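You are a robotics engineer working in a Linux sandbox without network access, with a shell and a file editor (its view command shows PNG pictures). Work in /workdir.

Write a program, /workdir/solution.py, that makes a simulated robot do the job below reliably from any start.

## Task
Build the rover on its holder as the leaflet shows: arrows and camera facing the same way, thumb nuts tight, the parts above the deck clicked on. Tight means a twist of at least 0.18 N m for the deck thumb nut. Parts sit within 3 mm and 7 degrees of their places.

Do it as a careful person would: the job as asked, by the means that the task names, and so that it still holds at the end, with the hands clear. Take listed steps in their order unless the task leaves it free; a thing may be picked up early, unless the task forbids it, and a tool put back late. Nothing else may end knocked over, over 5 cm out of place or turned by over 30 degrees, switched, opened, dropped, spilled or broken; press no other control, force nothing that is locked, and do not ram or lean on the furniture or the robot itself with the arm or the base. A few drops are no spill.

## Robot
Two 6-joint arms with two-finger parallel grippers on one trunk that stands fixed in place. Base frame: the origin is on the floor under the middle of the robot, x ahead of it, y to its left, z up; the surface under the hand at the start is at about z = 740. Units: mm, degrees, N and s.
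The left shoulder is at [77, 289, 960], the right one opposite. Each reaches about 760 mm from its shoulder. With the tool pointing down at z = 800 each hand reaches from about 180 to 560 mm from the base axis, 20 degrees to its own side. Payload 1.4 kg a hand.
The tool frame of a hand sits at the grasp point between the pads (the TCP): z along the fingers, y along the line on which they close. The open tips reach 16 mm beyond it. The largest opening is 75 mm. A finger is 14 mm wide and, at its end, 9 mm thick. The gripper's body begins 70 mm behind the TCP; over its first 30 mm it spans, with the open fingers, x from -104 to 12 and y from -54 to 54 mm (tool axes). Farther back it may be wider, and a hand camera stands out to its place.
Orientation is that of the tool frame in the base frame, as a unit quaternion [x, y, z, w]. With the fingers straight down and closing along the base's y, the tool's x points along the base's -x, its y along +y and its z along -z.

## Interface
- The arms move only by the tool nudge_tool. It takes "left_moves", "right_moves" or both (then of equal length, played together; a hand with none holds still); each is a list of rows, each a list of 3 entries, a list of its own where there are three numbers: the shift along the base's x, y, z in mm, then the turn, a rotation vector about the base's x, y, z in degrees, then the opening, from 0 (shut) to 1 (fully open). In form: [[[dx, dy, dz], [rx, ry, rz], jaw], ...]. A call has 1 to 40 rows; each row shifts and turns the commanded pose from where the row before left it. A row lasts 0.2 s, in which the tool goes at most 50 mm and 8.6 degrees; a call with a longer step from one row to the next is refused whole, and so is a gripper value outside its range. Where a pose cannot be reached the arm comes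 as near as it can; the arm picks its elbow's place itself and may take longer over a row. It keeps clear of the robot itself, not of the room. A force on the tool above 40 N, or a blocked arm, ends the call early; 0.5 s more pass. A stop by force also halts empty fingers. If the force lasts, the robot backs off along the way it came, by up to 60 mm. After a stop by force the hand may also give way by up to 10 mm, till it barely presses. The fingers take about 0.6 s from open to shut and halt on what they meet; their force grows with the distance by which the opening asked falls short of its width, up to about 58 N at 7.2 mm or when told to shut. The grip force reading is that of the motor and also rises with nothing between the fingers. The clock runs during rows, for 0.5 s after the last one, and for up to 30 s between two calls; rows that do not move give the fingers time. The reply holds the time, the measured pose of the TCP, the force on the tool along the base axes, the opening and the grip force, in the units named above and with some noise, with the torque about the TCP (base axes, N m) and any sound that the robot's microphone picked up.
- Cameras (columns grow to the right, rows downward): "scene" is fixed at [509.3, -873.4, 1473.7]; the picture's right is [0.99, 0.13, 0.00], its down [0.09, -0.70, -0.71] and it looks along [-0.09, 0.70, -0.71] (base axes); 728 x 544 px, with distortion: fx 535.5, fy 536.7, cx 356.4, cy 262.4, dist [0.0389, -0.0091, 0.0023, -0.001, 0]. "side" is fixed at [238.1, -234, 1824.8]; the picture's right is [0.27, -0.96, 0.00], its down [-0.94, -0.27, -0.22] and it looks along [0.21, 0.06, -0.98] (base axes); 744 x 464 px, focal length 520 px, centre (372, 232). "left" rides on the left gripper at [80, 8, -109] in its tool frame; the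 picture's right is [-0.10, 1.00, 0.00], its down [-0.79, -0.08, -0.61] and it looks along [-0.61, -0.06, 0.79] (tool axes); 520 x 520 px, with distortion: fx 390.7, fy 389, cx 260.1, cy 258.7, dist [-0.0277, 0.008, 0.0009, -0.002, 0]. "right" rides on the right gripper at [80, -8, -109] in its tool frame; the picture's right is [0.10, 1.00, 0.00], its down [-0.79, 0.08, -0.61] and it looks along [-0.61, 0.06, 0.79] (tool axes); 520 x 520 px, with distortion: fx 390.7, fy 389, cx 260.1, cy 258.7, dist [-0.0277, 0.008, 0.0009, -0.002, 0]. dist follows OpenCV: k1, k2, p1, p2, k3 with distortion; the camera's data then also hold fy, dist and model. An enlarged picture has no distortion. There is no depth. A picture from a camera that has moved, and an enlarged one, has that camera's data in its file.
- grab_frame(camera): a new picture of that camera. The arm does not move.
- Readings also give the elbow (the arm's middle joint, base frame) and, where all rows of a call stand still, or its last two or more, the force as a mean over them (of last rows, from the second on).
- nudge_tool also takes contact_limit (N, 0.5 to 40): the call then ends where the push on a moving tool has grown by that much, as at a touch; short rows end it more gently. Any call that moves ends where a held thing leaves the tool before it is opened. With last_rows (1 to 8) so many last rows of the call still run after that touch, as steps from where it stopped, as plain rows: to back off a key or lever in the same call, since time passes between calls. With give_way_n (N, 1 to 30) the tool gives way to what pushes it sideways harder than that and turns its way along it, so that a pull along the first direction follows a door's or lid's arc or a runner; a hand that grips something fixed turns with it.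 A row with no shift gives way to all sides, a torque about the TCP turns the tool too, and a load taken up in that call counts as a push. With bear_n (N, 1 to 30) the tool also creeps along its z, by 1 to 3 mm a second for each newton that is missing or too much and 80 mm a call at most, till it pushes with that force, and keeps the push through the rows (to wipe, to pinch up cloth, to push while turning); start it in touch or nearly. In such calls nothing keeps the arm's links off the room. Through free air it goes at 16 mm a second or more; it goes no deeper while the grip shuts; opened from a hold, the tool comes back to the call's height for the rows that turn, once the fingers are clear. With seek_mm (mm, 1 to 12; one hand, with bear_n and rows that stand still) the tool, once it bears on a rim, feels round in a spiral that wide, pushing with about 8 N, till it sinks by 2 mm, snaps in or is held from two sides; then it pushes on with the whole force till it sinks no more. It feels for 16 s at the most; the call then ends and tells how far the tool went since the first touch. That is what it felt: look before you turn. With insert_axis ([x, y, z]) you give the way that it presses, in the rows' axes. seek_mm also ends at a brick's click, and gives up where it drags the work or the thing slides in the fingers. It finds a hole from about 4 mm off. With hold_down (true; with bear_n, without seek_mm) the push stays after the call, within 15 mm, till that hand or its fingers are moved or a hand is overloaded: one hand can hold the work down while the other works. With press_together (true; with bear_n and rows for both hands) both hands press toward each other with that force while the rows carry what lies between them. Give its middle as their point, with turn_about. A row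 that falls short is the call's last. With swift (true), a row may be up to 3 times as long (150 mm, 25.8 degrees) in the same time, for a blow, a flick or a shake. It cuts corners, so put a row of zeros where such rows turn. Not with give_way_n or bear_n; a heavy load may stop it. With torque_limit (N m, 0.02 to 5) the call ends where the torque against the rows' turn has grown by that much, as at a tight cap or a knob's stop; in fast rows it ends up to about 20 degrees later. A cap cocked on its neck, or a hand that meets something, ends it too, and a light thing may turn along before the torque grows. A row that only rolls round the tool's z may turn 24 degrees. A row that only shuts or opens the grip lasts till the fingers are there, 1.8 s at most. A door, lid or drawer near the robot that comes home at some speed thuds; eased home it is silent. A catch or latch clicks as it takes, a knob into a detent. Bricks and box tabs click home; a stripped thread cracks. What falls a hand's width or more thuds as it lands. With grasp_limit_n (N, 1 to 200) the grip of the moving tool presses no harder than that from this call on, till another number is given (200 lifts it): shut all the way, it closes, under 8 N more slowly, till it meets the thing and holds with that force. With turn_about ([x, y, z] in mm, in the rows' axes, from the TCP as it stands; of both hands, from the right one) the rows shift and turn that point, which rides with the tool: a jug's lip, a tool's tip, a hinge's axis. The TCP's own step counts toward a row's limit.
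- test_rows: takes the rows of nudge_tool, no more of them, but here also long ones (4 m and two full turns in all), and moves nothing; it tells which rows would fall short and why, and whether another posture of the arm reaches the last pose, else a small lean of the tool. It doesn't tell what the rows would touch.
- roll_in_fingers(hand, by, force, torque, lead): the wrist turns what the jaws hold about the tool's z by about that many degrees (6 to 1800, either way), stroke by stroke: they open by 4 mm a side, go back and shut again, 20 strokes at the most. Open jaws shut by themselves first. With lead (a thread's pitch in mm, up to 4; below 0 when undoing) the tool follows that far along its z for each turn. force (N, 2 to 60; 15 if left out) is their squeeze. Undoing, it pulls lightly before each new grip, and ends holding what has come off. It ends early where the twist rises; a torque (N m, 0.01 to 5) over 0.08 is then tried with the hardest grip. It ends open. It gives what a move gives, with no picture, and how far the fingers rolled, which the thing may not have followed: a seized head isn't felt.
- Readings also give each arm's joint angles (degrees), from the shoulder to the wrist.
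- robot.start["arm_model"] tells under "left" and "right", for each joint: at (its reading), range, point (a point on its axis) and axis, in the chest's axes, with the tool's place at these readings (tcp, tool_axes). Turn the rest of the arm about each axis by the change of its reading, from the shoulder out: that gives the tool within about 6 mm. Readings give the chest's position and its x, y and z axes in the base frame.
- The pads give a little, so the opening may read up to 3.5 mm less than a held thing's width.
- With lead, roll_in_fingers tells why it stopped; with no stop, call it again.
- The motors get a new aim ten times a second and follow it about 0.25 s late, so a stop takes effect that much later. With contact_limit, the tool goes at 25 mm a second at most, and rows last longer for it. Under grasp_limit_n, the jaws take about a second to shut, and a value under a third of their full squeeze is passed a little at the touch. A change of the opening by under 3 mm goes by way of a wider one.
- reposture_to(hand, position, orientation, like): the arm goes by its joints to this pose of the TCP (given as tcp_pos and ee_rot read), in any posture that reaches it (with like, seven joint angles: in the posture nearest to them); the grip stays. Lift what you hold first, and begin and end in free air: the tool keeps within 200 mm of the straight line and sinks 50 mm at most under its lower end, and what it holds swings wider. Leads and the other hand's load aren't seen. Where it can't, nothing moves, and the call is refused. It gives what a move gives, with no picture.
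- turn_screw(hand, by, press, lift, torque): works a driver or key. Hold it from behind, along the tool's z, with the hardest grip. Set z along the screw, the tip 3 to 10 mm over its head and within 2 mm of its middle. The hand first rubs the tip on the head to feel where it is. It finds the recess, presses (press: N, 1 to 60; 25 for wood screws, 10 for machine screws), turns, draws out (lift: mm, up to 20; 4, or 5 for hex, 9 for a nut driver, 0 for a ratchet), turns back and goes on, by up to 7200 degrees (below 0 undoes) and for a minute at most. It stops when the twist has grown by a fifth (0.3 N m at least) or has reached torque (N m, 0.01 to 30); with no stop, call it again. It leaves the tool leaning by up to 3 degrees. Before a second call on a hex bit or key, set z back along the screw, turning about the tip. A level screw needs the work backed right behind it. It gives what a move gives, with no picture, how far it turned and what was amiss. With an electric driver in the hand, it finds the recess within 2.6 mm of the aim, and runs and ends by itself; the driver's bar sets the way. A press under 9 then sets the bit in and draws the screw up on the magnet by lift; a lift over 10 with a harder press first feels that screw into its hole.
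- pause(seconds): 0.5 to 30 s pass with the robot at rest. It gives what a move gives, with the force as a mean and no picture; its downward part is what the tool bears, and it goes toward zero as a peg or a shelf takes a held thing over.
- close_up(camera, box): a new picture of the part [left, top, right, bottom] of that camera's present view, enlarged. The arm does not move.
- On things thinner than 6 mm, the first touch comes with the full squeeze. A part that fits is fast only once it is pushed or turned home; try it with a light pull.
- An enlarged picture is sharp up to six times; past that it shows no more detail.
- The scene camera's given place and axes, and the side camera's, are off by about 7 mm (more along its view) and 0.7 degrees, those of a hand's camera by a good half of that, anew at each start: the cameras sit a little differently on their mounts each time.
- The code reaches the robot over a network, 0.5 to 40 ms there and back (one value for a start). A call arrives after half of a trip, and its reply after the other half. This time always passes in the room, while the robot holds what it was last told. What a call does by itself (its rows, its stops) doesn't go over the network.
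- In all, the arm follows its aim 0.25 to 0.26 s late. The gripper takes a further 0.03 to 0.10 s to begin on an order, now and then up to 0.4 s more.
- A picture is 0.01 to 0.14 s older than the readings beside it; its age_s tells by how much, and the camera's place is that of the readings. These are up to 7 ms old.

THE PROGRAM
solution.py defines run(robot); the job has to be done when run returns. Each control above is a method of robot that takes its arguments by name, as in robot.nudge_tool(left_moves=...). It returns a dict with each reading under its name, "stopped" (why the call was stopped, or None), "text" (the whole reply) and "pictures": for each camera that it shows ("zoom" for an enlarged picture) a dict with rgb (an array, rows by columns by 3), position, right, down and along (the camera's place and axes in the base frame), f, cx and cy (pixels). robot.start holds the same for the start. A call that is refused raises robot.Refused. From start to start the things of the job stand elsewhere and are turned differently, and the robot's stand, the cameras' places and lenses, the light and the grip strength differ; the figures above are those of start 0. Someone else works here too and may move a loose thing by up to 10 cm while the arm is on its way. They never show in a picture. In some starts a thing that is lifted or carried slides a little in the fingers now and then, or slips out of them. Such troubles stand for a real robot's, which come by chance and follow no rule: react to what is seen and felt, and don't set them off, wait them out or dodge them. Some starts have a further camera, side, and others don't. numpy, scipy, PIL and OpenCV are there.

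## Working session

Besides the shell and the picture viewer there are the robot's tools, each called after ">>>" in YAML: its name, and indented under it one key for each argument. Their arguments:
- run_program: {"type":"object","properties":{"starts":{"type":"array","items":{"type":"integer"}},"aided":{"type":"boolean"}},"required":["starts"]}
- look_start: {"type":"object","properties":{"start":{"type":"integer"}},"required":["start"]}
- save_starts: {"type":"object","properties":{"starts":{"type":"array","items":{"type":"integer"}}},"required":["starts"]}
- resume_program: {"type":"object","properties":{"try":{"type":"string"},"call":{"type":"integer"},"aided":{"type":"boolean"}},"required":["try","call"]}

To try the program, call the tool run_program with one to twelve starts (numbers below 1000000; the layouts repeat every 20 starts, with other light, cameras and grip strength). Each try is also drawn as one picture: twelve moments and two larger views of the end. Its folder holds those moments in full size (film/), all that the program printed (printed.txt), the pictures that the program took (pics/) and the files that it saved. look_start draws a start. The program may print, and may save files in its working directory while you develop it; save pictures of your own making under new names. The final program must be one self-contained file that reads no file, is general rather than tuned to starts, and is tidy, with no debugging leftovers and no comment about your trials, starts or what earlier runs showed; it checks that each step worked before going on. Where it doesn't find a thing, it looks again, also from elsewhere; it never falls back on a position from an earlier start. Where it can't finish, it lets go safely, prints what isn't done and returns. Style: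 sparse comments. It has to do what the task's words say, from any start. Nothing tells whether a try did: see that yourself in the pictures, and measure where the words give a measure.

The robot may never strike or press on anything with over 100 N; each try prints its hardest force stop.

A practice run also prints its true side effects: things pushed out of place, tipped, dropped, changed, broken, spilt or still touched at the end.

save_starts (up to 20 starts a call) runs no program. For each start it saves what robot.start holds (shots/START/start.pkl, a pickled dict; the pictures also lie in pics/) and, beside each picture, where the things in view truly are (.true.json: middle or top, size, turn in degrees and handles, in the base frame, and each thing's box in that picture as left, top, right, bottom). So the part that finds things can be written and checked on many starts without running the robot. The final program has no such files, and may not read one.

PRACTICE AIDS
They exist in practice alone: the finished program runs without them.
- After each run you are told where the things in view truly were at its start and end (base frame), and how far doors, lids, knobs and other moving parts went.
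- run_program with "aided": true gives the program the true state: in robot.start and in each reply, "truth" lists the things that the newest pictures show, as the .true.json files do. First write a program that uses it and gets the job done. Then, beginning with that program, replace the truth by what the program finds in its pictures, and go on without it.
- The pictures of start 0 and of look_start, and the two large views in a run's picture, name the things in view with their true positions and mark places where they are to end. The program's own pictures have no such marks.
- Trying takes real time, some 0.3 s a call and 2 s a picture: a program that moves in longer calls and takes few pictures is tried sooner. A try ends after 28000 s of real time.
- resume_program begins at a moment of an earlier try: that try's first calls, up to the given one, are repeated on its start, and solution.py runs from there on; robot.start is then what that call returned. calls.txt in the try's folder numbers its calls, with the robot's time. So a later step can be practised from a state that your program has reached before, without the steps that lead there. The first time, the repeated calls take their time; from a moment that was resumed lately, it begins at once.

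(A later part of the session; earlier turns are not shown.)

```bash
cd /workdir && cat src/30_fit.py src/35_table.py
```

```text
# ---------------------------------------------------------------- fitting shapes to pictures

def ramp(x, low, high):
    return np.clip((x - low) / (high - low), 0, 1)


def hues(rgb):
    """Red against green, green against blue, and brightness, all as logarithms."""
    t = np.log(cv2.GaussianBlur(rgb.astype(np.float32), (0, 0), 0.8) + 8)
    return np.stack([t[..., 0] - t[..., 1], t[..., 1] - t[..., 2], t[..., 1]], -1)


def wood_hue(pictures):
    """The table's hues as one camera shows them."""
    h = np.vstack([hues(p['rgb'])[::4, ::4].reshape(-1, 3) for p in pictures])
    h = h[(h[:, 0] > 0.03) & (h[:, 0] < 0.3) & (h[:, 1] > 0.15) & (h[:, 1] < 0.5) & (h[:, 2] > 4.6)]
    return np.median(h, 0) if len(h) > 200 else np.array([0.13, 0.28, 5.2])


class View:
    """An undistorted picture, the camera's pose, its wood hues, and the (shape, pose) pairs that hide things in it."""

    def __init__(self, picture, T, wood, blockers=()):
        self.rgb, self.T, self.wood, self.blockers = picture['rgb'], T, wood, list(blockers)
        self.f = np.array([picture['f'], picture.get('fy', picture['f'])], float)
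        self.c = np.array([picture['cx'], picture['cy']]) - 0.5
        self.size = np.array(self.rgb.shape[1::-1])
        self.cache = {}

    def project(self, X):
        C = apply(inv(self.T), X)
        return C[..., :2] / np.maximum(C[..., 2:], 1.0) * self.f + self.c

    def rays(self, uv):
        d = (np.asarray(uv, float) - self.c) / self.f
        return np.concatenate([d, np.ones(d.shape[:-1] + (1,))], -1) @ self.T[:3, :3].T

    def at_height(self, uv, z):
        d = self.rays(uv)
        return self.T[:3, 3] + d * ((z - self.T[2, 3]) / np.minimum(d[..., 2:], -1e-3))

    def scale(self, X):
        return self.f[0] / max(apply(inv(self.T), X)[2], 1.0)

    def inside(self, uv, margin=0):
        return np.all((uv >= margin) & (uv <= self.size - 1 - margin), -1)

    def hidden(self, X, blockers=(), grow=1.0):
        out = np.zeros(len(X), bool)
        for shape, T in self.blockers + list(blockers):
            back = inv(T)
            out |= shape.hides(apply(back, self.T[:3, 3]), apply(back, X), grow)
        return out

    def cover(self, items, grow=0):
        """The pixels that the (shape, pose) pairs take up."""
        mask = np.zeros(self.rgb.shape[:2], np.uint8)
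        for shape, T in items:
            for solid in shape.solids:
                X = apply(T, solid.points)
                X = X[apply(inv(self.T), X)[:, 2] > 5]
                if len(X) > 2:
                    corners = self.project(X).clip(-9999, 9999).round().astype(np.int32)
                    cv2.fillConvexPoly(mask, cv2.convexHull(corners), 1)
        return cv2.dilate(mask, np.ones((2 * grow + 1,) * 2, np.uint8)) > 0

    def shares(self):
        """How far each pixel could be each of the colours, from 0 to 1."""
        if 'shares' not in self.cache:
            a, b, light = np.moveaxis(hues(self.rgb) - self.wood.astype(np.float32), -1, 0)
            woody = (np.abs(a) < 0.07) & (np.abs(b) < 0.06) & (light > -0.6)
            light = light - (np.percentile(light[woody], 65) - 0.04 if woody.mean() > 0.08 else 0)
            green, blue, red = ramp(-a, 0.2, 0.32) * ramp(b, -0.25, -0.1), ramp(-b, 0.42, 0.55), ramp(a, 0.25, 0.45)
            yellow = ramp(b - 2 * a.clip(max=0), 0.15, 0.25) * ramp(b, -0.08, 0) * ramp(a, -0.25, -0.18) * (1 - red)
            plain = np.clip(1 - green - blue - red - yellow, 0, 1)
            dark, pale = ramp(-light, 0.6, 0.9), ramp(-b, 0.07, 0.15)
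            wood = plain * (1 - pale) * (1 - dark)
            self.cache['shares'] = np.array([
                wood, plain * np.maximum(dark, pale * ramp(-light, 0.15, 0.45)),
                plain * pale * ramp(light, -1.2, -0.9) * ramp(-light, -0.2, 0.05), plain * pale * ramp(light, -1.05, -0.65),
                plain - wood, green, blue, red, yellow, wood * ramp(b + a, 0.1, 0.16), np.ones_like(a)], np.float32)
        return self.cache['shares']

    def tones(self, blur):
        """The picture in a space where steps of hue count more than steps of shade."""
        if blur not in self.cache:
            t = np.log(cv2.GaussianBlur(self.rgb.astype(np.float32), (0, 0), blur) + 40)
            self.cache[blur] = t @ np.array([[0.4, 1.1, -0.8], [0.4, -1.1, -0.8], [0.2, 0, 1.6]], np.float32)
        return self.cache[blur]

    def contrast(self, blur):
        """Edge strength from 0 to 1 in eight directions, widened by about blur pixels."""
        if ('edges', blur) not in self.cache:
            fine = max(0.8, blur / 3)
            t = self.tones(fine)
            gx, gy = (cv2.Sobel(t, cv2.CV_32F, *d, scale=fine / 3) for d in ((1, 0), (0, 1)))
            xx, xy, yy = (cv2.transform(product, np.ones((1, 3))) for product in (gx * gx, gx * gy, gy * gy))
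            maps = []
            for c, s in spin(2, np.arange(8) * 22.5)[:, :2, 0].tolist():
                along = xx * (c * c) + xy * (2 * c * s) + yy * (s * s)
                share = along / (xx + yy + 1e-6)
                m = along / (along + 0.02) * share * share * share
                m = cv2.dilate(m, cv2.getStructuringElement(cv2.MORPH_ELLIPSE, (int(blur) | 1,) * 2))
                maps.append(cv2.GaussianBlur(m, (0, 0), blur / 2))
            self.cache['edges', blur] = np.array(maps)
        return self.cache['edges', blur]


def look_up(image, uv):
    maps = uv.reshape(-1, 2).astype(np.float32)
    pad = -len(maps) % 256
    maps = np.vstack([maps, np.zeros((pad, 2), np.float32)]).reshape(-1, 256, 2)
    out = cv2.remap(image, maps, None, cv2.INTER_LINEAR, borderMode=cv2.BORDER_REPLICATE)
    return out.reshape((-1,) + image.shape[2:])[:uv.size // 2].reshape(uv.shape[:-1] + image.shape[2:])


def pick_pixels(view, maps, which, uv):
    u, v = (np.clip(uv[..., i].round().astype(int), 0, view.size[i] - 1) for i in (0, 1))
    return maps[which, v, u]


def edge_points(view, shape, T, count=300, blockers=(), margin=3):
    """Points on the visible edges: place in the shape, pixel, outward normal in the picture, colour."""
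    eye = apply(inv(T), view.T[:3, 3])
    E = shape.edges
    front = np.einsum('ij,ikj->ik', eye - E[:, 0], E[:, 2:]) > 0
    use = np.nonzero((front[:, 0] != front[:, 1]) | (front.all(1) & shape.sharp))[0]
    ends = view.project(apply(T, E[use, :2].reshape(-1, 3))).reshape(-1, 2, 2)
    lengths = norm(np.diff(ends.clip(-100, view.size + 100), axis=1)[:, 0]) + 1e-6
    total = np.cumsum(lengths)
    s = np.arange(0.5, total[-1], max(2.0, total[-1] / (2 * count))) if len(use) else np.zeros(0)
    k = np.searchsorted(total, s)
    X = E[use[k], 1] + (E[use[k], 0] - E[use[k], 1]) * ((total[k] - s) / lengths[k])[:, None]
    uv = view.project(apply(T, X))
    keep = np.nonzero(view.inside(uv, margin))[0]
    keep = keep[~view.hidden(apply(T, X[keep]), blockers)]
    keep = keep[~shape.hides(eye, X[keep])]
    k, X, uv = k[keep], X[keep], uv[keep]
    normal = unit((ends[k, 1] - ends[k, 0])[:, ::-1] * [1, -1])
    outward = np.sum(normal * (uv - view.project(apply(T, shape.middles[use[k]]))), 1)
    return X, uv, normal * np.where(outward < 0, -1, 1)[:, None], shape.colours[use[k]]


def face_points(view, shape, T, fineness=10):
    """Points on the faces turned to the camera: place in the world, colour, and the area in mm2 that each shows."""
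    spacing = shape.radius / fineness
    X, normals, colours = shape.skin(spacing)
    eye = apply(inv(T), view.T[:3, 3])
    facing = np.sum(normals * unit(eye - X), 1)
    keep = np.nonzero((facing > 0.05) & (colours != COLOURS.index('any')))[0]
    keep = keep[~shape.hides(eye, X[keep])]
    return apply(T, X[keep]), colours[keep], facing[keep] * spacing ** 2


def find_edges(view, uv, normal, colours, reach):
    """The offset along each normal to the likeliest edge within reach, and how clear that edge is."""
    step = max(0.5, reach / 12)
    blur = 0.8 if step < 1.2 else 1.6
    s = np.arange(-int((reach + 2) / step), int((reach + 2) / step) + 1) * step
    line = uv[:, None] + s[:, None] * normal[:, None]
    side = normal[:, None, ::-1] * [1, -1]
    tones = view.tones(blur)
    g = norm(sum(look_up(tones, line + k * side + normal[:, None] * blur) -
                 look_up(tones, line + k * side - normal[:, None] * blur) for k in (-2, 0, 2)) / 3)
    peak = np.zeros_like(g, bool)
    peak[:, 1:-1] = (g[:, 1:-1] >= g[:, :-2]) & (g[:, 1:-1] > g[:, 2:])
    within = pick_pixels(view, view.shares(), colours[:, None], line - 2 * normal[:, None])
    clear = g * g / (g * g + 0.012) * peak * view.inside(line, 1) * (0.3 + 0.7 * within)
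    best = np.argmax(clear * np.sqrt(g) * np.exp(-(s / reach) ** 2), 1).clip(1, len(s) - 2)
    a, b, c = (g[np.arange(len(g)), best + k] for k in (-1, 0, 1))
    fine = np.clip((a - c) / np.minimum(2 * (a - 2 * b + c), -1e-6), -0.5, 0.5)
    return s[best] + fine * step, clear[np.arange(len(g)), best]


def pixel_slopes(view, T, X, normal):
    """How the points move along their normals as the pose twists (in its own axes)."""
    M = inv(view.T) @ T
    C = apply(M, X)
    n = normal * view.f
    d = (np.c_[n, -np.sum(n * C[:, :2], 1) / C[:, 2]] / C[:, 2:]) @ M[:3, :3]
    return np.c_[d, np.cross(X, d) * DEG]


def information(T, shift, turn, axes=np.eye(3), about=(0, 0, 0)):
    """Prior on a twist of T, from the spreads of its shift (of the point about) and its turn along the given axes."""
    R = axes.T @ T[:3, :3]
    A = np.block([[R, R @ np.cross(np.asarray(about, float), np.eye(3)) * DEG], [np.zeros((3, 3)), R]])
    A = A / np.r_[np.broadcast_to(shift, 3), np.broadcast_to(turn, 3)][:, None]
    return A.T @ A


class Fit:
    """A fitted pose, the picture's information on it, and the shares of its edges found, colours matched, faces seen."""

    def __init__(self, view, shape, T, blockers=(), info=np.zeros((6, 6)), found=0.0):
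        self.T, self.info, self.found = T, info, found
        X, colours, area = face_points(view, shape, T)
        uv = view.project(X)
        shown = area * (view.inside(uv) & ~view.hidden(X, blockers))
        self.area = shown.sum()
        self.seen = self.area / max(area.sum(), 1)
        self.match = shown @ pick_pixels(view, view.shares(), colours, uv) / max(self.area, 1)
        self.wooden = shown @ pick_pixels(view, view.shares(), 0, uv) / max(self.area, 1)
        self.score = self.found * self.match


def refine(view, shape, T, prior, centre=None, blockers=(), reaches=(8, 5, 4, 3, 2.5), count=300):
    """Pull the shape's edges onto those in the view; prior is the information on a twist away from centre."""
    centre = T if centre is None else centre
    for reach in reaches:
        X, uv, normal, colours = edge_points(view, shape, T, count, blockers)
        if len(X) < 8:
            return Fit(view, shape, T, blockers)
        offset, clear = find_edges(view, uv, normal, colours, reach)
        J = pixel_slopes(view, T, X, normal)
        away, step = pose_twist(inv(centre) @ T), np.zeros(6)
        for width in np.array([1, 0.6, 0.4, 0.3]) * reach + 0.3:
            w = clear * min(1, 40 / len(X)) / (1 + ((offset - J @ step) / width) ** 2) ** 2 / (0.4 + 0.08 * reach) ** 2
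            info = J.T @ (J * w[:, None])
            step = np.linalg.solve(info + prior, J.T @ (w * offset) - prior @ away)
        T = T @ twist_pose(step)
    near = np.abs(offset - J @ step) < np.clip(0.4 * view.scale(T[:3, 3]), 1.0, 2.0)
    return Fit(view, shape, T, blockers, info, np.mean(np.minimum(2 * clear, 1) * near))


def slide(view, shape, poses, span, taken=(), level=True):
    """Shift each pose by up to span mm to where colours and edges suit best; gives the poses, the best first."""
    scale = view.scale(apply(poses[0], shape.centre))
    step = int(np.clip(max(span * scale / 16, shape.radius * scale / 50), 1, 8))
    n = max(1, int(span * scale / step))
    g = np.arange(-n, n + 1) * step
    blank = view.cover(view.blockers + list(taken))[::step, ::step]

    def windows(maps, unknown):
        maps = np.pad(np.where(blank, np.float32(unknown), maps[:, ::step, ::step]),
                      [(0, 0)] + [(2 * n + 1, 2 * n + 1)] * 2, constant_values=unknown)
        return np.lib.stride_tricks.sliding_window_view(maps, (2 * n + 1,) * 2, (1, 2))

    def gather(maps, which, uv, weights):
        u, v = np.clip(np.round(uv / step).astype(int) + n + 1, 0, np.array(maps.shape[2:0:-1]) - 1).T
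        return np.einsum('i,ijk->jk', (weights / weights.sum()).astype(np.float32), maps[which, v, u])

    shares, edges = windows(view.shares(), 0.45), windows(view.contrast(min(2 * step, 8)), 0.1)
    bare = View(dict(rgb=view.rgb, f=view.f[0], fy=view.f[1], cx=view.c[0] + 0.5, cy=view.c[1] + 0.5), view.T, view.wood)
    results = []
    for T in poses:
        X, colours, area = face_points(view, shape, T, 7)
        _, uv, normal, _ = edge_points(bare, shape, T, 100, margin=-span * scale)
        if len(uv) < 8 or not len(X):
            continue
        which = np.round(np.arctan2(normal[:, 1], normal[:, 0]) * 8 / np.pi).astype(int) % 8
        score = gather(edges, which, uv, np.ones(len(uv))) + gather(shares, colours, view.project(X), area)
        score *= 1 - 0.03 * (g[:, None] ** 2 + g ** 2) / (span * scale) ** 2
        j, i = np.unravel_index(np.argmax(score), score.shape)
        middle = apply(T, shape.centre)
        across = view.T[:3, :3] @ [g[i], g[j], 0] / view.scale(middle)
        moved = view.at_height(view.project(middle + across), middle[2]) - middle if level else across
        results.append((score[j, i], shifted(T, moved)))
    return [T for _, T in sorted(results, key=lambda r: -r[0])] or list(poses)


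# ---------------------------------------------------------------- what lies on the table

CELL = 3.0
GRID = np.stack(np.meshgrid(np.arange(120, 900, CELL), np.arange(-880, 620, CELL), indexing='ij'), -1)
SHOULDERS = np.array([[60, 300], [60, -300]])
IN_REACH = norm(GRID[:, :, None] - SHOULDERS).min(-1) < 800


def disc(radius):
    return cv2.getStructuringElement(cv2.MORPH_ELLIPSE, (2 * int(radius / CELL) + 1,) * 2)


def regions(mask, least):
    """The connected parts of a map that cover at least so many mm2, the largest first."""
    _, labels, stats, _ = cv2.connectedComponentsWithStats(mask.astype(np.uint8))
    return [labels == k for k in np.argsort(-stats[:, 4]) if k and stats[k, 4] * CELL ** 2 >= least]


def on_map(layer, xy):
    index = np.clip(np.round((np.asarray(xy)[..., :2] - GRID[0, 0]) / CELL), 0, np.array(layer.shape) - 1).astype(int)
    return layer[index[..., 0], index[..., 1]]


class Map:
    """The colours that the views show on a level plane, leaving out what the known (shape, pose) pairs cover."""

    def __init__(self, views, known=(), z=TABLE):
        X = np.concatenate([GRID, np.full(GRID.shape[:2] + (1,), z)], -1)
        self.count = np.zeros(GRID.shape[:2], np.float32)
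        total = np.zeros((len(COLOURS),) + GRID.shape[:2], np.float32)
        self.bare = np.zeros(GRID.shape[:2], bool)
        for view in views:
            uv = view.project(X)
            use = view.inside(uv, 2) & (norm(X - view.T[:3, 3]) < 2.2 * (view.T[2, 3] - z))
            u, v = uv[use].round().astype(int).T
            shown = ~(view.cover(view.blockers, 8) | view.cover(known, int(4 * view.f[0] / (view.T[2, 3] - z))))[v, u]
            use[use] = shown
            shares = view.shares()[:, v[shown], u[shown]]
            total[:, use] += shares
            self.count[use] += 1
            self.bare[use] |= shares[0] > 0.6
        self.share = dict(zip(COLOURS, total / np.maximum(self.count, 1)))
        wood = cv2.morphologyEx(self.bare.astype(np.uint8), cv2.MORPH_OPEN, disc(12))
        self.table = np.zeros_like(wood)
        if wood.any():
            cv2.fillConvexPoly(self.table, cv2.convexHull(cv2.findNonZero(wood)), 1)
        self.table = self.table > 0
        self.covered = (self.count > 0) & ~self.bare & (cv2.erode(self.table.astype(np.uint8), disc(6)) > 0)

    def plates(self, colour):
        """The likeliest middles of a plate of this colour, the best first."""
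        share = np.where(self.count > 0, 2 * self.share[colour] * self.table - 1, 0).astype(np.float32)
        inner, outer = (cv2.filter2D(share, -1, disc(r).astype(np.float32)) for r in (95, 135))
        score = (inner - 0.8 * (outer - inner).clip(0)) / disc(95).sum() * IN_REACH
        places = []
        while score.max() > 0.05 and len(places) < 3:
            places.append(GRID[np.unravel_index(np.argmax(score), score.shape)])
            score[norm(GRID - places[-1]) < 120] = 0
        return places

    def fixtures(self):
        """The large things that aren't parts, such as the leaflet."""
        whole = cv2.morphologyEx(self.covered.astype(np.uint8), cv2.MORPH_CLOSE, disc(6))
        core = cv2.morphologyEx(whole, cv2.MORPH_OPEN, disc(42))
        return (cv2.morphologyEx(whole, cv2.MORPH_OPEN, disc(9)) & cv2.dilate(core, disc(30))) > 0

    def spots(self, within):
        """The middles of the small unexplained patches, each with its area and the colours seen there."""
        odd = (self.count > 0) & (self.share['wood'] + self.share['blue'] < 0.55) & within & IN_REACH
        odd = odd.astype(np.uint8)
        odd = cv2.morphologyEx(cv2.morphologyEx(odd, cv2.MORPH_CLOSE, disc(3)), cv2.MORPH_OPEN, disc(3))
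        return [(GRID[patch].mean(0), patch.sum() * CELL ** 2, {c: self.share[c][patch].mean() for c in COLOURS})
                for patch in regions(odd, 110)]


def best_views(views, point, radius, taken=()):
    """The views that show the surroundings of a point, the clearest first."""
    X = point + np.vstack([ring(radius, 0, n=8), ring(radius / 2, radius / 2, n=4)])
    marks = [np.mean(v.inside(v.project(X), 3) & ~v.hidden(X, taken, 3)) for v in views]
    worth = [m ** 4 / norm(v.T[:3, 3] - point) for m, v in zip(marks, views)]
    return [views[k] for k in np.argsort(worth)[::-1] if marks[k] > 0.4]


def lying(kind, T):
    """What is known of a thing's pose from its lying on the table."""
    loose = kind is DRIVE or T[2, 2] < 0.99
    return information(T, (8, 8, 6 if loose else 2.5), (10, 10, 12) if loose else (1, 1, 12), about=kind.shape.centre)


def postures(kind, place, fallen):
    """Lists of poses in which a thing may lie at a place, the likeliest list first."""
    def turned(down, lift=0.0):
        period = kind.period if abs(down[2]) == 1 else 360
        yaws = np.arange(0, period or 1, 6 if kind.shape.radius > 80 else 15)
        return [shifted(kind.resting(unit(down), *place[:2], yaw), lift * UP) for yaw in yaws]

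    yield turned(kind.downs[0], CHASSIS_TOP - PLATE - TABLE if kind is CHASSIS else 0)
    if kind is DRIVE:
        yield [T for x in (-0.5, 0, 0.5) for y in (-0.65, -0.3, 0.05) for T in turned([x, y, -1.01], 3)]
    if fallen:
        yield from map(turned, kind.downs[1:])


def search(view, kind, place, span, taken=(), fallen=False):
    """The best Fit of a thing of this kind that lies within span mm of a place on the table."""
    best = None
    for poses in postures(kind, place, fallen):
        fits = [settle(view, kind, T, taken) for T in slide(view, kind.shape, poses, span, taken)[:2 + len(poses) // 70]]
        best = max(fits + [best] * bool(best), key=lambda fit: fit.score)
        if kind is DRIVE and (best.score < 0.2 or best.score > 0.72) and not fallen:
            break
    turns = range(kind.alike, 360, kind.alike) if kind.alike else ()
    return max([best] + [settle(view, kind, best.T @ flat(0, 0, 0, yaw), taken) for yaw in turns], key=lambda fit: fit.score)


def grounded(kind, T):
    """The pose moved onto the table; a drive may also lie higher, on its rest."""
    drop = apply(T, kind.shape.points)[:, 2].min() - TABLE
    return T if kind is CHASSIS else shifted(T, -UP * (min(drop, 0) if kind is DRIVE else drop))


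def settle(view, kind, T, taken=()):
    first = np.clip(0.12 * kind.shape.radius * view.scale(T[:3, 3]), 5, 16)
    return refine(view, kind.shape, T, lying(kind, T), blockers=taken, reaches=np.geomspace(first, 2.5, 6))


def gain(fit):
    return fit.area * (2 * fit.match - 1) * fit.found


def convincing(fit):
    return fit.found > 0.55 and fit.match > 0.66 and fit.seen > 0.45
```

```bash
cd /workdir && cat src/40_arm.py src/45_world.py
```

```text
# ---------------------------------------------------------------- the arms

LOWER = np.array([-148, -88, 16, -88, 2, -118.0])
UPPER = np.array([173, 118, 175, 88, 178, 118.0])
STIFFNESS = np.array([80, 80, 80, 10, 10, 10]) * DEG
FASTEST = np.array([40, 35, 40, 45, 45, 60.0])
LAG = np.array([0.06, 0.06, 0.06, 0.16, 0.16, 0.16])
ROW = 0.2
SPAN = 75.0
FOCAL = 390.0
NO_LOAD = (0.0, np.zeros(3))
TIP = np.array([44.0, 0.0, 166.25])


def chain(side, q):
    """A point on each joint's axis, the axes, and the tool's pose, for joint angles q."""
    q = np.moveaxis(np.asarray(q, float), -1, 0)
    turn = spin(2, side * q[0])
    base = np.broadcast_to([60.0, -300.0 * side, 960.0], turn.shape[:-1])
    shoulder = base + 20 * turn[..., 0]
    elbow = shoulder + 264 * (turn @ spin(1, q[1]))[..., 2]
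    wrist = elbow + turn @ spin(1, q[1] + q[2]) @ np.array([-60.0, 0.0, 245.0])
    pitch = turn @ spin(1, q[1] + q[2] + q[3])
    hand = wrist + 74 * pitch[..., 2]
    R = pitch @ spin(0, side * (q[4] - 90)) @ spin(2, side * q[5])
    axes = [side * turn[..., 2]] + [turn[..., 1]] * 3 + [side * pitch[..., 0], side * R[..., 2]]
    return np.stack([base, shoulder, elbow, wrist, hand, hand], -2), np.stack(axes, -2), pose(hand + R @ TIP, R)


def solve(side, T):
    """Joint angles for the tool's pose; the elbow is left straight where it is out of reach."""
    R = T[..., :3, :3]
    x, y, z = np.moveaxis(T[..., :3, 3] - R @ TIP - [60.0, -300.0 * side, 960.0], -1, 0)
    turn = np.arctan2(y, x) / DEG
    M = spin(2, -turn) @ R
    pitch = wrap(np.arctan2(M[..., 0, 2], M[..., 2, 2]) / DEG - 140) + 140
    M = spin(1, -pitch) @ M
    swing = np.arctan2(-M[..., 1, 2], M[..., 2, 2]) / DEG
    roll = np.arctan2(-M[..., 0, 1], M[..., 0, 0]) / DEG
    r, z = np.hypot(x, y) - 20 - 74 * np.sin(pitch * DEG), z - 74 * np.cos(pitch * DEG)
    upper, fore = 264.0, np.hypot(60, 245)
    bend = np.arccos(np.clip((r * r + z * z - upper ** 2 - fore ** 2) / (2 * upper * fore), -1, 1))
    lift = (np.arctan2(r, z) - np.arctan2(fore * np.sin(bend), upper + fore * np.cos(bend))) / DEG
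    elbow = (bend + np.arctan2(60, 245)) / DEG
    return np.stack([side * turn, lift, elbow, pitch - lift - elbow, 90 + side * swing, side * roll], -1)


def leeway(q):
    """Degrees left to the nearest joint's end."""
    return np.minimum(q - LOWER - [0, 0, 4, 0, 0, 0], UPPER - q).min(-1)


def joint_torques(side, q, force, point):
    """Torques in N m that make up a force at a point of the hand."""
    points, axes, _ = chain(side, q)
    return np.sum(axes * np.cross(np.asarray(point)[..., None, :] - points, force), -1) / 1000


def own_weight(side, q):
    points, axes, T = chain(side, q)
    middles = [(points[..., 1, :] + points[..., 2, :]) / 2, (points[..., 2, :] + points[..., 3, :]) / 2,
               points[..., 3, :], points[..., 4, :], points[..., 4, :] + 70 * T[..., :3, 2]]
    return sum(np.sum(axes * np.cross(middle[..., None, :] - points, -UP), -1) * (np.arange(6) <= k + 1) * mass / 102
               for k, (middle, mass) in enumerate(zip(middles, (1.4, 1.0, 0.45, 0.35, 0.9))))


def friction(side, q):
    """Degrees by which each joint trails its aim; that grows with the joint's load."""
    return [0.33, 0.45, 0.35, 0.5, 0.63, 0.57] + np.abs(own_weight(side, q)) * [0, 0.085, 0.09, 0.3, 0.3, 0]


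def camera_pose(picture):
    U, _, V = np.linalg.svd(np.c_[picture['right'], picture['down'], picture['along']])
    return pose(picture['position'], U @ V)


class Errors:
    """How an arm differs from its readings: its stand, its joints' zeros, their flex and slack, its fingers' place."""
    SPREAD = np.r_[20, 20, 10, 1, 1, 3, 0.01, [1.5] * 2, [3] * 3, 0.001, [0.1] * 2, [0.7] * 2, 0.1, [0.06] * 6, [2] * 3, [0.3] * 3]
    USUAL = np.r_[[0] * 12, 0, 0.1, 0.1, 0.7, 0.3, 0, [-0.1] * 6, [0] * 6]

    def __init__(self, values=USUAL):
        self.values = values
        self.zero, self.flex, self.slack = values[6:24].reshape(3, 6)
        self.stand, self.tip = twist_pose(values[:6]), twist_pose(values[24:])


class Arm:
    """One arm, driven by its joints, with each aim set ahead by what friction and damping hold back."""

    def __init__(self, robot, name):
        self.robot, self.name, self.side = robot, name, 1 if name == 'right' else -1
        self.home = pose([60, -300 * self.side, 960])
        self.errors, self.jaw, self.load, self.sounds = Errors(), SPAN, NO_LOAD, ''
        self.read(robot.start)
        self.aim = self.q.copy()
        self.mount = inv(chain(self.side, self.q)[2]) @ camera_pose(robot.start['pictures'][name])
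        self.camera, self.wood = self.mount, None

    def read(self, reply):
        p = reply[self.name + '_tcp_pos']
        turned = solve(self.side, pose(p, Rotation.from_quat(reply[self.name + '_ee_rot']).as_matrix()))
        q = (turned + np.delete(reply[self.name + '_joint angles'], 2)) / 2
        self.q = solve(self.side, pose(p, chain(self.side, q)[2][:3, :3]))
        self.gap, self.stopped, self.text = reply[self.name + '_finger_gap'], reply.get('stopped'), reply.get('text', '')
        self.torque = np.array(reply[self.name + '_wrist_torque'])
        self.sounds += ' '.join(line for line in self.text.splitlines() if line.startswith('heard'))

    def sag(self, q):
        """What must be added to the aims to bear the arm and its load: a weight at a point in the tool's frame."""
        weight, point = self.load
        T = chain(self.side, q)[2]
        torque = joint_torques(self.side, q, weight * UP, T[..., :3, 3] + T[..., :3, :3] @ point)
        return torque / STIFFNESS - 0.02 * own_weight(self.side, q)

    def strain(self):
        return np.clip((self.aim - self.q - self.sag(self.q)) / friction(self.side, self.q), -1, 1)

    def offsets(self, q, strain, errors):
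        return errors.zero + errors.flex * own_weight(self.side, q) + errors.slack * strain

    def tool_at(self, q, strain=0.0, errors=None):
        errors = errors or self.errors
        T = chain(self.side, q + self.offsets(q, strain, errors))[2]
        return self.home @ errors.stand @ inv(self.home) @ T @ errors.tip

    def rough_joints(self, T):
        return solve(self.side, self.home @ inv(self.errors.stand) @ inv(self.home) @ T @ inv(self.errors.tip)) - self.errors.zero

    def joints_for(self, T, strain=0.0):
        q = self.rough_joints(T)
        true = q + self.errors.zero
        return true - self.offsets(true - self.offsets(q, strain, self.errors), strain, self.errors)

    def nearest_joints(self, tools):
        """Joint angles for tool poses; where a joint would pass its end, the tool leans in or out instead."""
        across = unit(np.cross(tools[:, :3, 3] - self.home[:3, 3], UP))
        leans = np.r_[0, np.outer(np.arange(3, 50, 3), [1, -1]).ravel()]
        turns = Rotation.from_rotvec((leans[:, None, None] * DEG * across).reshape(-1, 3)).as_matrix()
        q = self.joints_for(pose(tools[:, :3, 3], turns.reshape(len(leans), -1, 3, 3) @ tools[:, :3, :3]))
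        spare = np.minimum(q - LOWER - [0, 0, 12, 0, 0, 0], UPPER - q)[..., 1:4].min(-1)
        best = np.argmax(np.minimum(spare, 2.5) - 0.01 * np.abs(leans)[:, None], 0)
        return np.clip(q[best, np.arange(len(tools))], LOWER + [2, 2, 6, 2, 2, 2], UPPER - 2)

    @property
    def tool(self):
        return self.tool_at(self.q, self.strain())

    def synchronise(self, q=None):
        """Give the arm an aim outright, so that it is known again."""
        self.aim = np.clip(self.q + self.sag(self.q), LOWER + 1, UPPER - 1) if q is None else q
        T = chain(self.side, self.aim)[2]
        try:
            self.read(self.robot.reposture_to(hand=self.name, position=T[:3, 3].tolist(), like=np.insert(self.aim, 2, 0).tolist(),
                                              orientation=Rotation.from_matrix(T[:3, :3]).as_quat().tolist()))
        except self.robot.Refused:
            say('refused reposture')
            self.aim = self.q.copy()

    def send(self, aims, **options):
        """Play joint aims, one for each row, split where a row would be too long; tells whether all were played."""
        path = [self.aim]
        for aim in np.clip(aims, LOWER + 0.3, UPPER - 0.3):
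            step = pose_twist(inv(chain(self.side, path[-1])[2]) @ chain(self.side, aim)[2])
            path += list(np.linspace(path[-1], aim, 2 + int(max(norm(step[:3]) / 47, norm(step[3:]) / 8.2)))[1:])
        T = chain(self.side, path)[2]
        shifts = np.diff(T[:, :3, 3], axis=0)
        turns = Rotation.from_matrix(T[1:, :3, :3] @ T[:-1, :3, :3].transpose(0, 2, 1)).as_rotvec() / DEG
        rows = [[s, t, self.jaw / SPAN] for s, t in zip(shifts.tolist(), turns.tolist())]
        for first in range(0, len(rows), 40):
            self.read(self.robot.nudge_tool(**{self.name + '_moves': rows[first:first + 40]}, **options))
            self.aim = path[min(first + 40, len(rows))]
            if self.stopped or 'short by' in self.text:
                stopped = self.stopped or 'out of reach'
                self.synchronise()
                self.stopped = stopped
                return False
        return True

    def follow(self, path, hold=2, **options):
        """Run through joint angles, one for each row."""
        path = np.vstack([self.q, path])
        steps = np.diff(path, axis=0)
        ways = np.sign(steps) * (np.abs(path - self.q).max(0) > 0.1)
        for k in range(1, len(ways)):
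            ways[k] = np.where(np.abs(steps[k]) < 0.01, ways[k - 1], ways[k])
        aims = path[1:] + self.sag(path[1:]) + friction(self.side, path[1:]) * ways
        aims[:-1] += (steps[1:] + steps[:-1]) / 2 * LAG / ROW
        return self.send(np.vstack([aims] + [aims[-1]] * hold), **options)

    def paced(self, route, speed):
        """One set of joint angles for each row along a route, easing in and out; speed is in mm a second."""
        route = np.vstack([np.linspace(a, b, 9)[:-1] for a, b in zip([self.q, *route], route)] + [route[-1]])
        T = chain(self.side, route)[2]
        steps = pose_twist(inv(T[:-1]) @ T[1:])
        seconds = np.r_[0, np.cumsum(np.max([norm(steps[:, :3]) / speed, norm(steps[:, 3:]) / min(38, speed / 2.5),
                                             np.max(np.abs(np.diff(route, axis=0)) / FASTEST, 1)], 0))]
        rise, fall = 1 + speed // 90, min(speed / 16, 4)
        k = np.arange(int(seconds[-1] / ROW + (rise + fall) / 2) + 1) + 0.5
        rate = np.minimum(np.minimum((k + 0.3) / rise, k[::-1] / fall), 1)
        at = np.cumsum(rate) / rate.sum() * seconds[-1]
        return np.stack([np.interp(at, seconds, joint) for joint in route.T], 1)

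    def go(self, route, speed=180.0, hold=2, **options):
        return self.follow(self.paced(np.atleast_2d(route), speed), hold, **options)

    def glide(self, targets, speed=70.0, hold=2, point=None):
        """Move the tool along straight lines through the poses; for a point's sake, the wrist does the finest turn."""
        tools = [self.tool]
        for T in targets:
            start, twist = tools[-1], pose_twist(inv(tools[-1]) @ T)
            tools += list(start @ twist_pose(np.linspace(0, 1, 2 + int(norm(twist[:3]) / 12))[1:, None] * twist))
        q = self.joints_for(np.array(tools), self.strain())
        steps = np.diff(q, axis=0)
        strain = np.where(np.abs(steps) > 0.1, np.sign(steps), self.strain())
        q = self.joints_for(np.array(tools[1:]), strain)
        if point is not None and np.abs(q[:, 0] - self.q[0]).max() < 0.3:
            points, axes, _ = chain(self.side, q[-1])
            J = np.vstack([np.cross(axes, point - points).T * DEG, axes.T]) * np.c_[[3, 3, 3, 1, 1, 3]]
            q += np.outer(self.q[0] - q[:, 0], np.r_[1, np.linalg.lstsq(J[:, 1:], -J[:, 0], rcond=None)[0]])
        return self.go(np.clip(q, LOWER, UPPER), speed, hold)

    def pushing(self, force, point, q):
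        """The aims that make a force at a point of the hand, with the joints at q."""
        ways = np.sign(self.joints_for(shifted(self.tool, 3 * unit(force))) - self.joints_for(self.tool))
        return q + self.sag(q) + friction(self.side, q) * ways + joint_torques(self.side, q, force, point) / STIFFNESS

    def push(self, force, point, q=None, rows=4, hold=2):
        aim = self.pushing(force, point, self.q if q is None else q)
        return self.send(np.vstack([np.linspace(self.aim, aim, rows + 1)[1:]] + [aim] * hold))

    def relax(self):
        return self.send(np.linspace(self.aim, self.q + self.sag(self.q), 3)[1:])

    def set_jaw(self, width, rows=1):
        self.jaw = float(np.clip(width, 0, SPAN))
        return self.send([self.aim] * rows)

    def snap(self, point=None, radius=None):
        """A picture, enlarged round a point if one is given, taken once the arm is still."""
        box = [0, 0, 520, 520]
        if point is not None:
            x, y, z = apply(inv(self.tool @ self.camera), point)
            half = np.clip(FOCAL * radius / max(z, 1), 44, 260)
            middle = np.clip(np.array([x, y]) * FOCAL / max(z, 1) + 260, half, 520 - half)
            box = np.r_[middle - half, middle + half].round().astype(int).tolist()
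        for _ in range(3):
            picture = self.robot.close_up(camera=self.name, box=box)['pictures']['zoom']
            before, self.q = self.q, solve(self.side, camera_pose(picture) @ inv(self.mount))
            if norm(np.diff(chain(self.side, [before, self.q])[2][:, :3, 3], axis=0)) < 1.3:
                break
            say('moving', self.q - before)
            self.read(self.robot.pause(seconds=0.5))
        return picture

    def vantages(self, point, distance, slants=(10, 25, 40), rolls=(-40, 0, 40), rise=10):
        """Joint angles from which the camera sees a point just beyond the fingertips."""
        way, slant, roll = (g.ravel() for g in np.meshgrid(np.arange(0, 360, 20.0), slants, rolls))
        sight = spin(2, way) @ spin(1, -slant) @ np.array([[0, 1, 0], [1, 0, 0], [0, 0, -1.0]]) @ spin(2, roll)
        q = self.joints_for(pose(point - distance * sight[..., 2], sight @ spin(0, -rise)) @ inv(self.camera))
        return q[leeway(q) > 3]

    def calibrate(self, sightings):
        """Fit the errors to sightings: (q, strain, a thing's pose from the camera, its true pose)."""
        q, strain, seen, true = (np.array(column) for column in zip(*sightings))

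        def misfit(values):
            off = pose_twist(inv(true) @ self.tool_at(q, strain, Errors(values)) @ self.camera @ seen)
            return np.r_[(off / [0.5, 0.5, 0.6, 0.25, 0.25, 0.15]).ravel(), (values - Errors.USUAL) / Errors.SPREAD]

        result = least_squares(misfit, self.errors.values, x_scale=Errors.SPREAD, loss='soft_l1', f_scale=2.0, max_nfev=12)
        self.errors = Errors(result.x)
        return result.fun[:6 * len(q)].reshape(-1, 6)


# ---------------------------------------------------------------- the world

CHEST = np.array([[x, y, z] for x, z in ((174, 795), (174, 815), (172, 832), (165, 846), (130, 848), (90, 848), (50, 848))
                  for y in range(-450, 451, 12)], float)


class Thing:
    def __init__(self, kind, T, trust=1.0):
        self.kind, self.shape, self.T, self.trust = kind, kind.shape, T, trust
        self.loose = kind in PINCHES
        self.failures = []

    @property
    def middle(self):
        return apply(self.T, self.shape.centre)


class World:
    """The things found so far, the points on the furniture, and a map of the table."""

    def __init__(self):
        self.things, self.furniture, self.doubts = [], CHEST, []
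        self.fixtures = np.zeros(GRID.shape[:2], bool)
        self.open_table = np.zeros(GRID.shape[:2])

    def add(self, kind, fit):
        self.things.append(Thing(kind, fit.T, fit.score))
        return self.things[-1]

    def near(self, point, reach, without=()):
        return [t for t in self.things if t not in without and norm(t.middle - point) < reach + t.shape.radius]

    def bodies(self, point=np.zeros(3), reach=np.inf, without=()):
        return [(t.shape, t.T) for t in self.near(point, reach, without)]

    def points(self, point, reach, spacing, without=()):
        X = np.vstack([self.furniture] + [apply(T, shape.cloud(spacing)) for shape, T in self.bodies(point, reach, without)])
        return X[norm(X - point) < reach]

    def chart(self, views):
        """Take the table's extent and the large things on it from the views; those rise toward their far side."""
        table = Map(views, self.bodies())
        self.fixtures = table.fixtures()
        points = [CHEST]
        for patch in regions(self.fixtures, 2000):
            xy = GRID[::4, ::4][patch[::4, ::4]]
            tops = np.minimum(70 + 1.73 * (norm(xy) - norm(xy).min()), 260)
            rim = ~(cv2.erode(patch.astype(np.uint8), disc(14)) > 0)[::4, ::4][patch[::4, ::4]]
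            points += [np.c_[xy, TABLE + tops], np.c_[xy, TABLE + tops / 2][rim], np.c_[xy, TABLE + 8 + 0 * tops][rim]]
        self.furniture = np.vstack(points)
        self.open_table = CELL * distance_transform_edt(table.table & ~self.fixtures)

    def find_plate(self, views, kind):
        height = CHASSIS_TOP if kind is CHASSIS else TABLE + PLATE
        for place in Map(views, self.bodies(), height).plates(kind.colour):
            for view in best_views(views, np.r_[place, height], 90)[:2]:
                fit = search(view, kind, place, 25, self.bodies())
                if fit.found > 0.4 and fit.match > 0.75:
                    return self.add(kind, fit)
        return None

    def find_rest(self, views):
        table = Map(views, (), TABLE + 12)
        strips = cv2.morphologyEx(np.uint8(table.share['beech'] > 0.3), cv2.MORPH_CLOSE, disc(9))
        for strip in regions(strips * (self.open_table > 20), 2000)[:1]:
            place = GRID[strip].mean(0)
            fits = [search(view, REST, place, 35, self.bodies()) for view in best_views(views, np.r_[place, TABLE], 70)[:3]]
            if fits:
                self.add(REST, max(fits, key=lambda fit: fit.found * fit.seen))

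    def loose(self, kind):
        return [t for t in self.things if t.kind is kind and t.loose]

    def refit(self, view, thing, span):
        """Correct a thing's pose if the view shows it within span mm of where it was; gives the Fit."""
        others = self.bodies(thing.middle, 110, [thing])
        fit = settle(view, thing.kind, slide(view, thing.shape, [grounded(thing.kind, thing.T)], span, others)[0], others)
        say('refit', thing.kind.name, pose_twist(inv(thing.T) @ fit.T), fit.found, fit.match, fit.seen, view=view, item=(thing.shape, fit.T))
        if convincing(fit):
            thing.T, thing.trust = fit.T, fit.score
        return fit

    def review(self, view, things):
        """Correct the things that the view shows, and forget those in whose place it shows the bare table."""
        for thing in things:
            if view.inside(view.project(thing.middle), 10) and not convincing(self.refit(view, thing, 10)):
                fit = Fit(view, thing.shape, thing.T, self.bodies(thing.middle, 110, [thing]))
                if thing.loose and fit.seen > 0.6 and fit.wooden > 0.7:
                    say('gone', thing.kind.name, thing.middle)
                    self.things.remove(thing)

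    def notice(self, views, kinds=KIT, fallen=False):
        """Add the parts that the views show in unexplained places; what stays unexplained becomes a doubt."""
        doubts = []
        for _ in range(2):
            earlier, doubts = doubts, []
            table = Map(views, self.bodies(), TABLE + 12)
            for spot in table.spots(self.open_table > 12):
                if any(norm(spot[0] - other[0]) < 3 for other in earlier) or not self.identify(views, kinds, *spot, fallen):
                    doubts.append(spot)
        self.doubts = [spot for spot in self.doubts if not on_map(table.count, spot[0])] + doubts

    def identify(self, views, kinds, place, area, colours, fallen):
        point = np.r_[place, TABLE + 12]
        near = self.bodies(point, 110)
        if any(shape.gap(apply(inv(T), [point]))[0] < 3 for shape, T in near):
            return False
        kinds = [kind for kind in kinds if colours[kind.colour] + colours['red'] * (kind is BUTTON) > 0.12
                 and area > 0.15 * kind.shape.radius ** 2]
        for view in best_views(views, point, 30, near)[:1] if kinds else ():
            fits = {kind: search(view, kind, place, 12 + np.sqrt(area) / 2, near, fallen) for kind in kinds}
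            kind = max(fits, key=lambda k: gain(fits[k]))
            if convincing(fits[kind]):
                say('noticed', kind.name, fits[kind].T[:3, 3], fits[kind].T[2, :3], fits[kind].found, fits[kind].match, view=view, item=(kind.shape, fits[kind].T))
                return self.add(kind, fits[kind])
        return False
```

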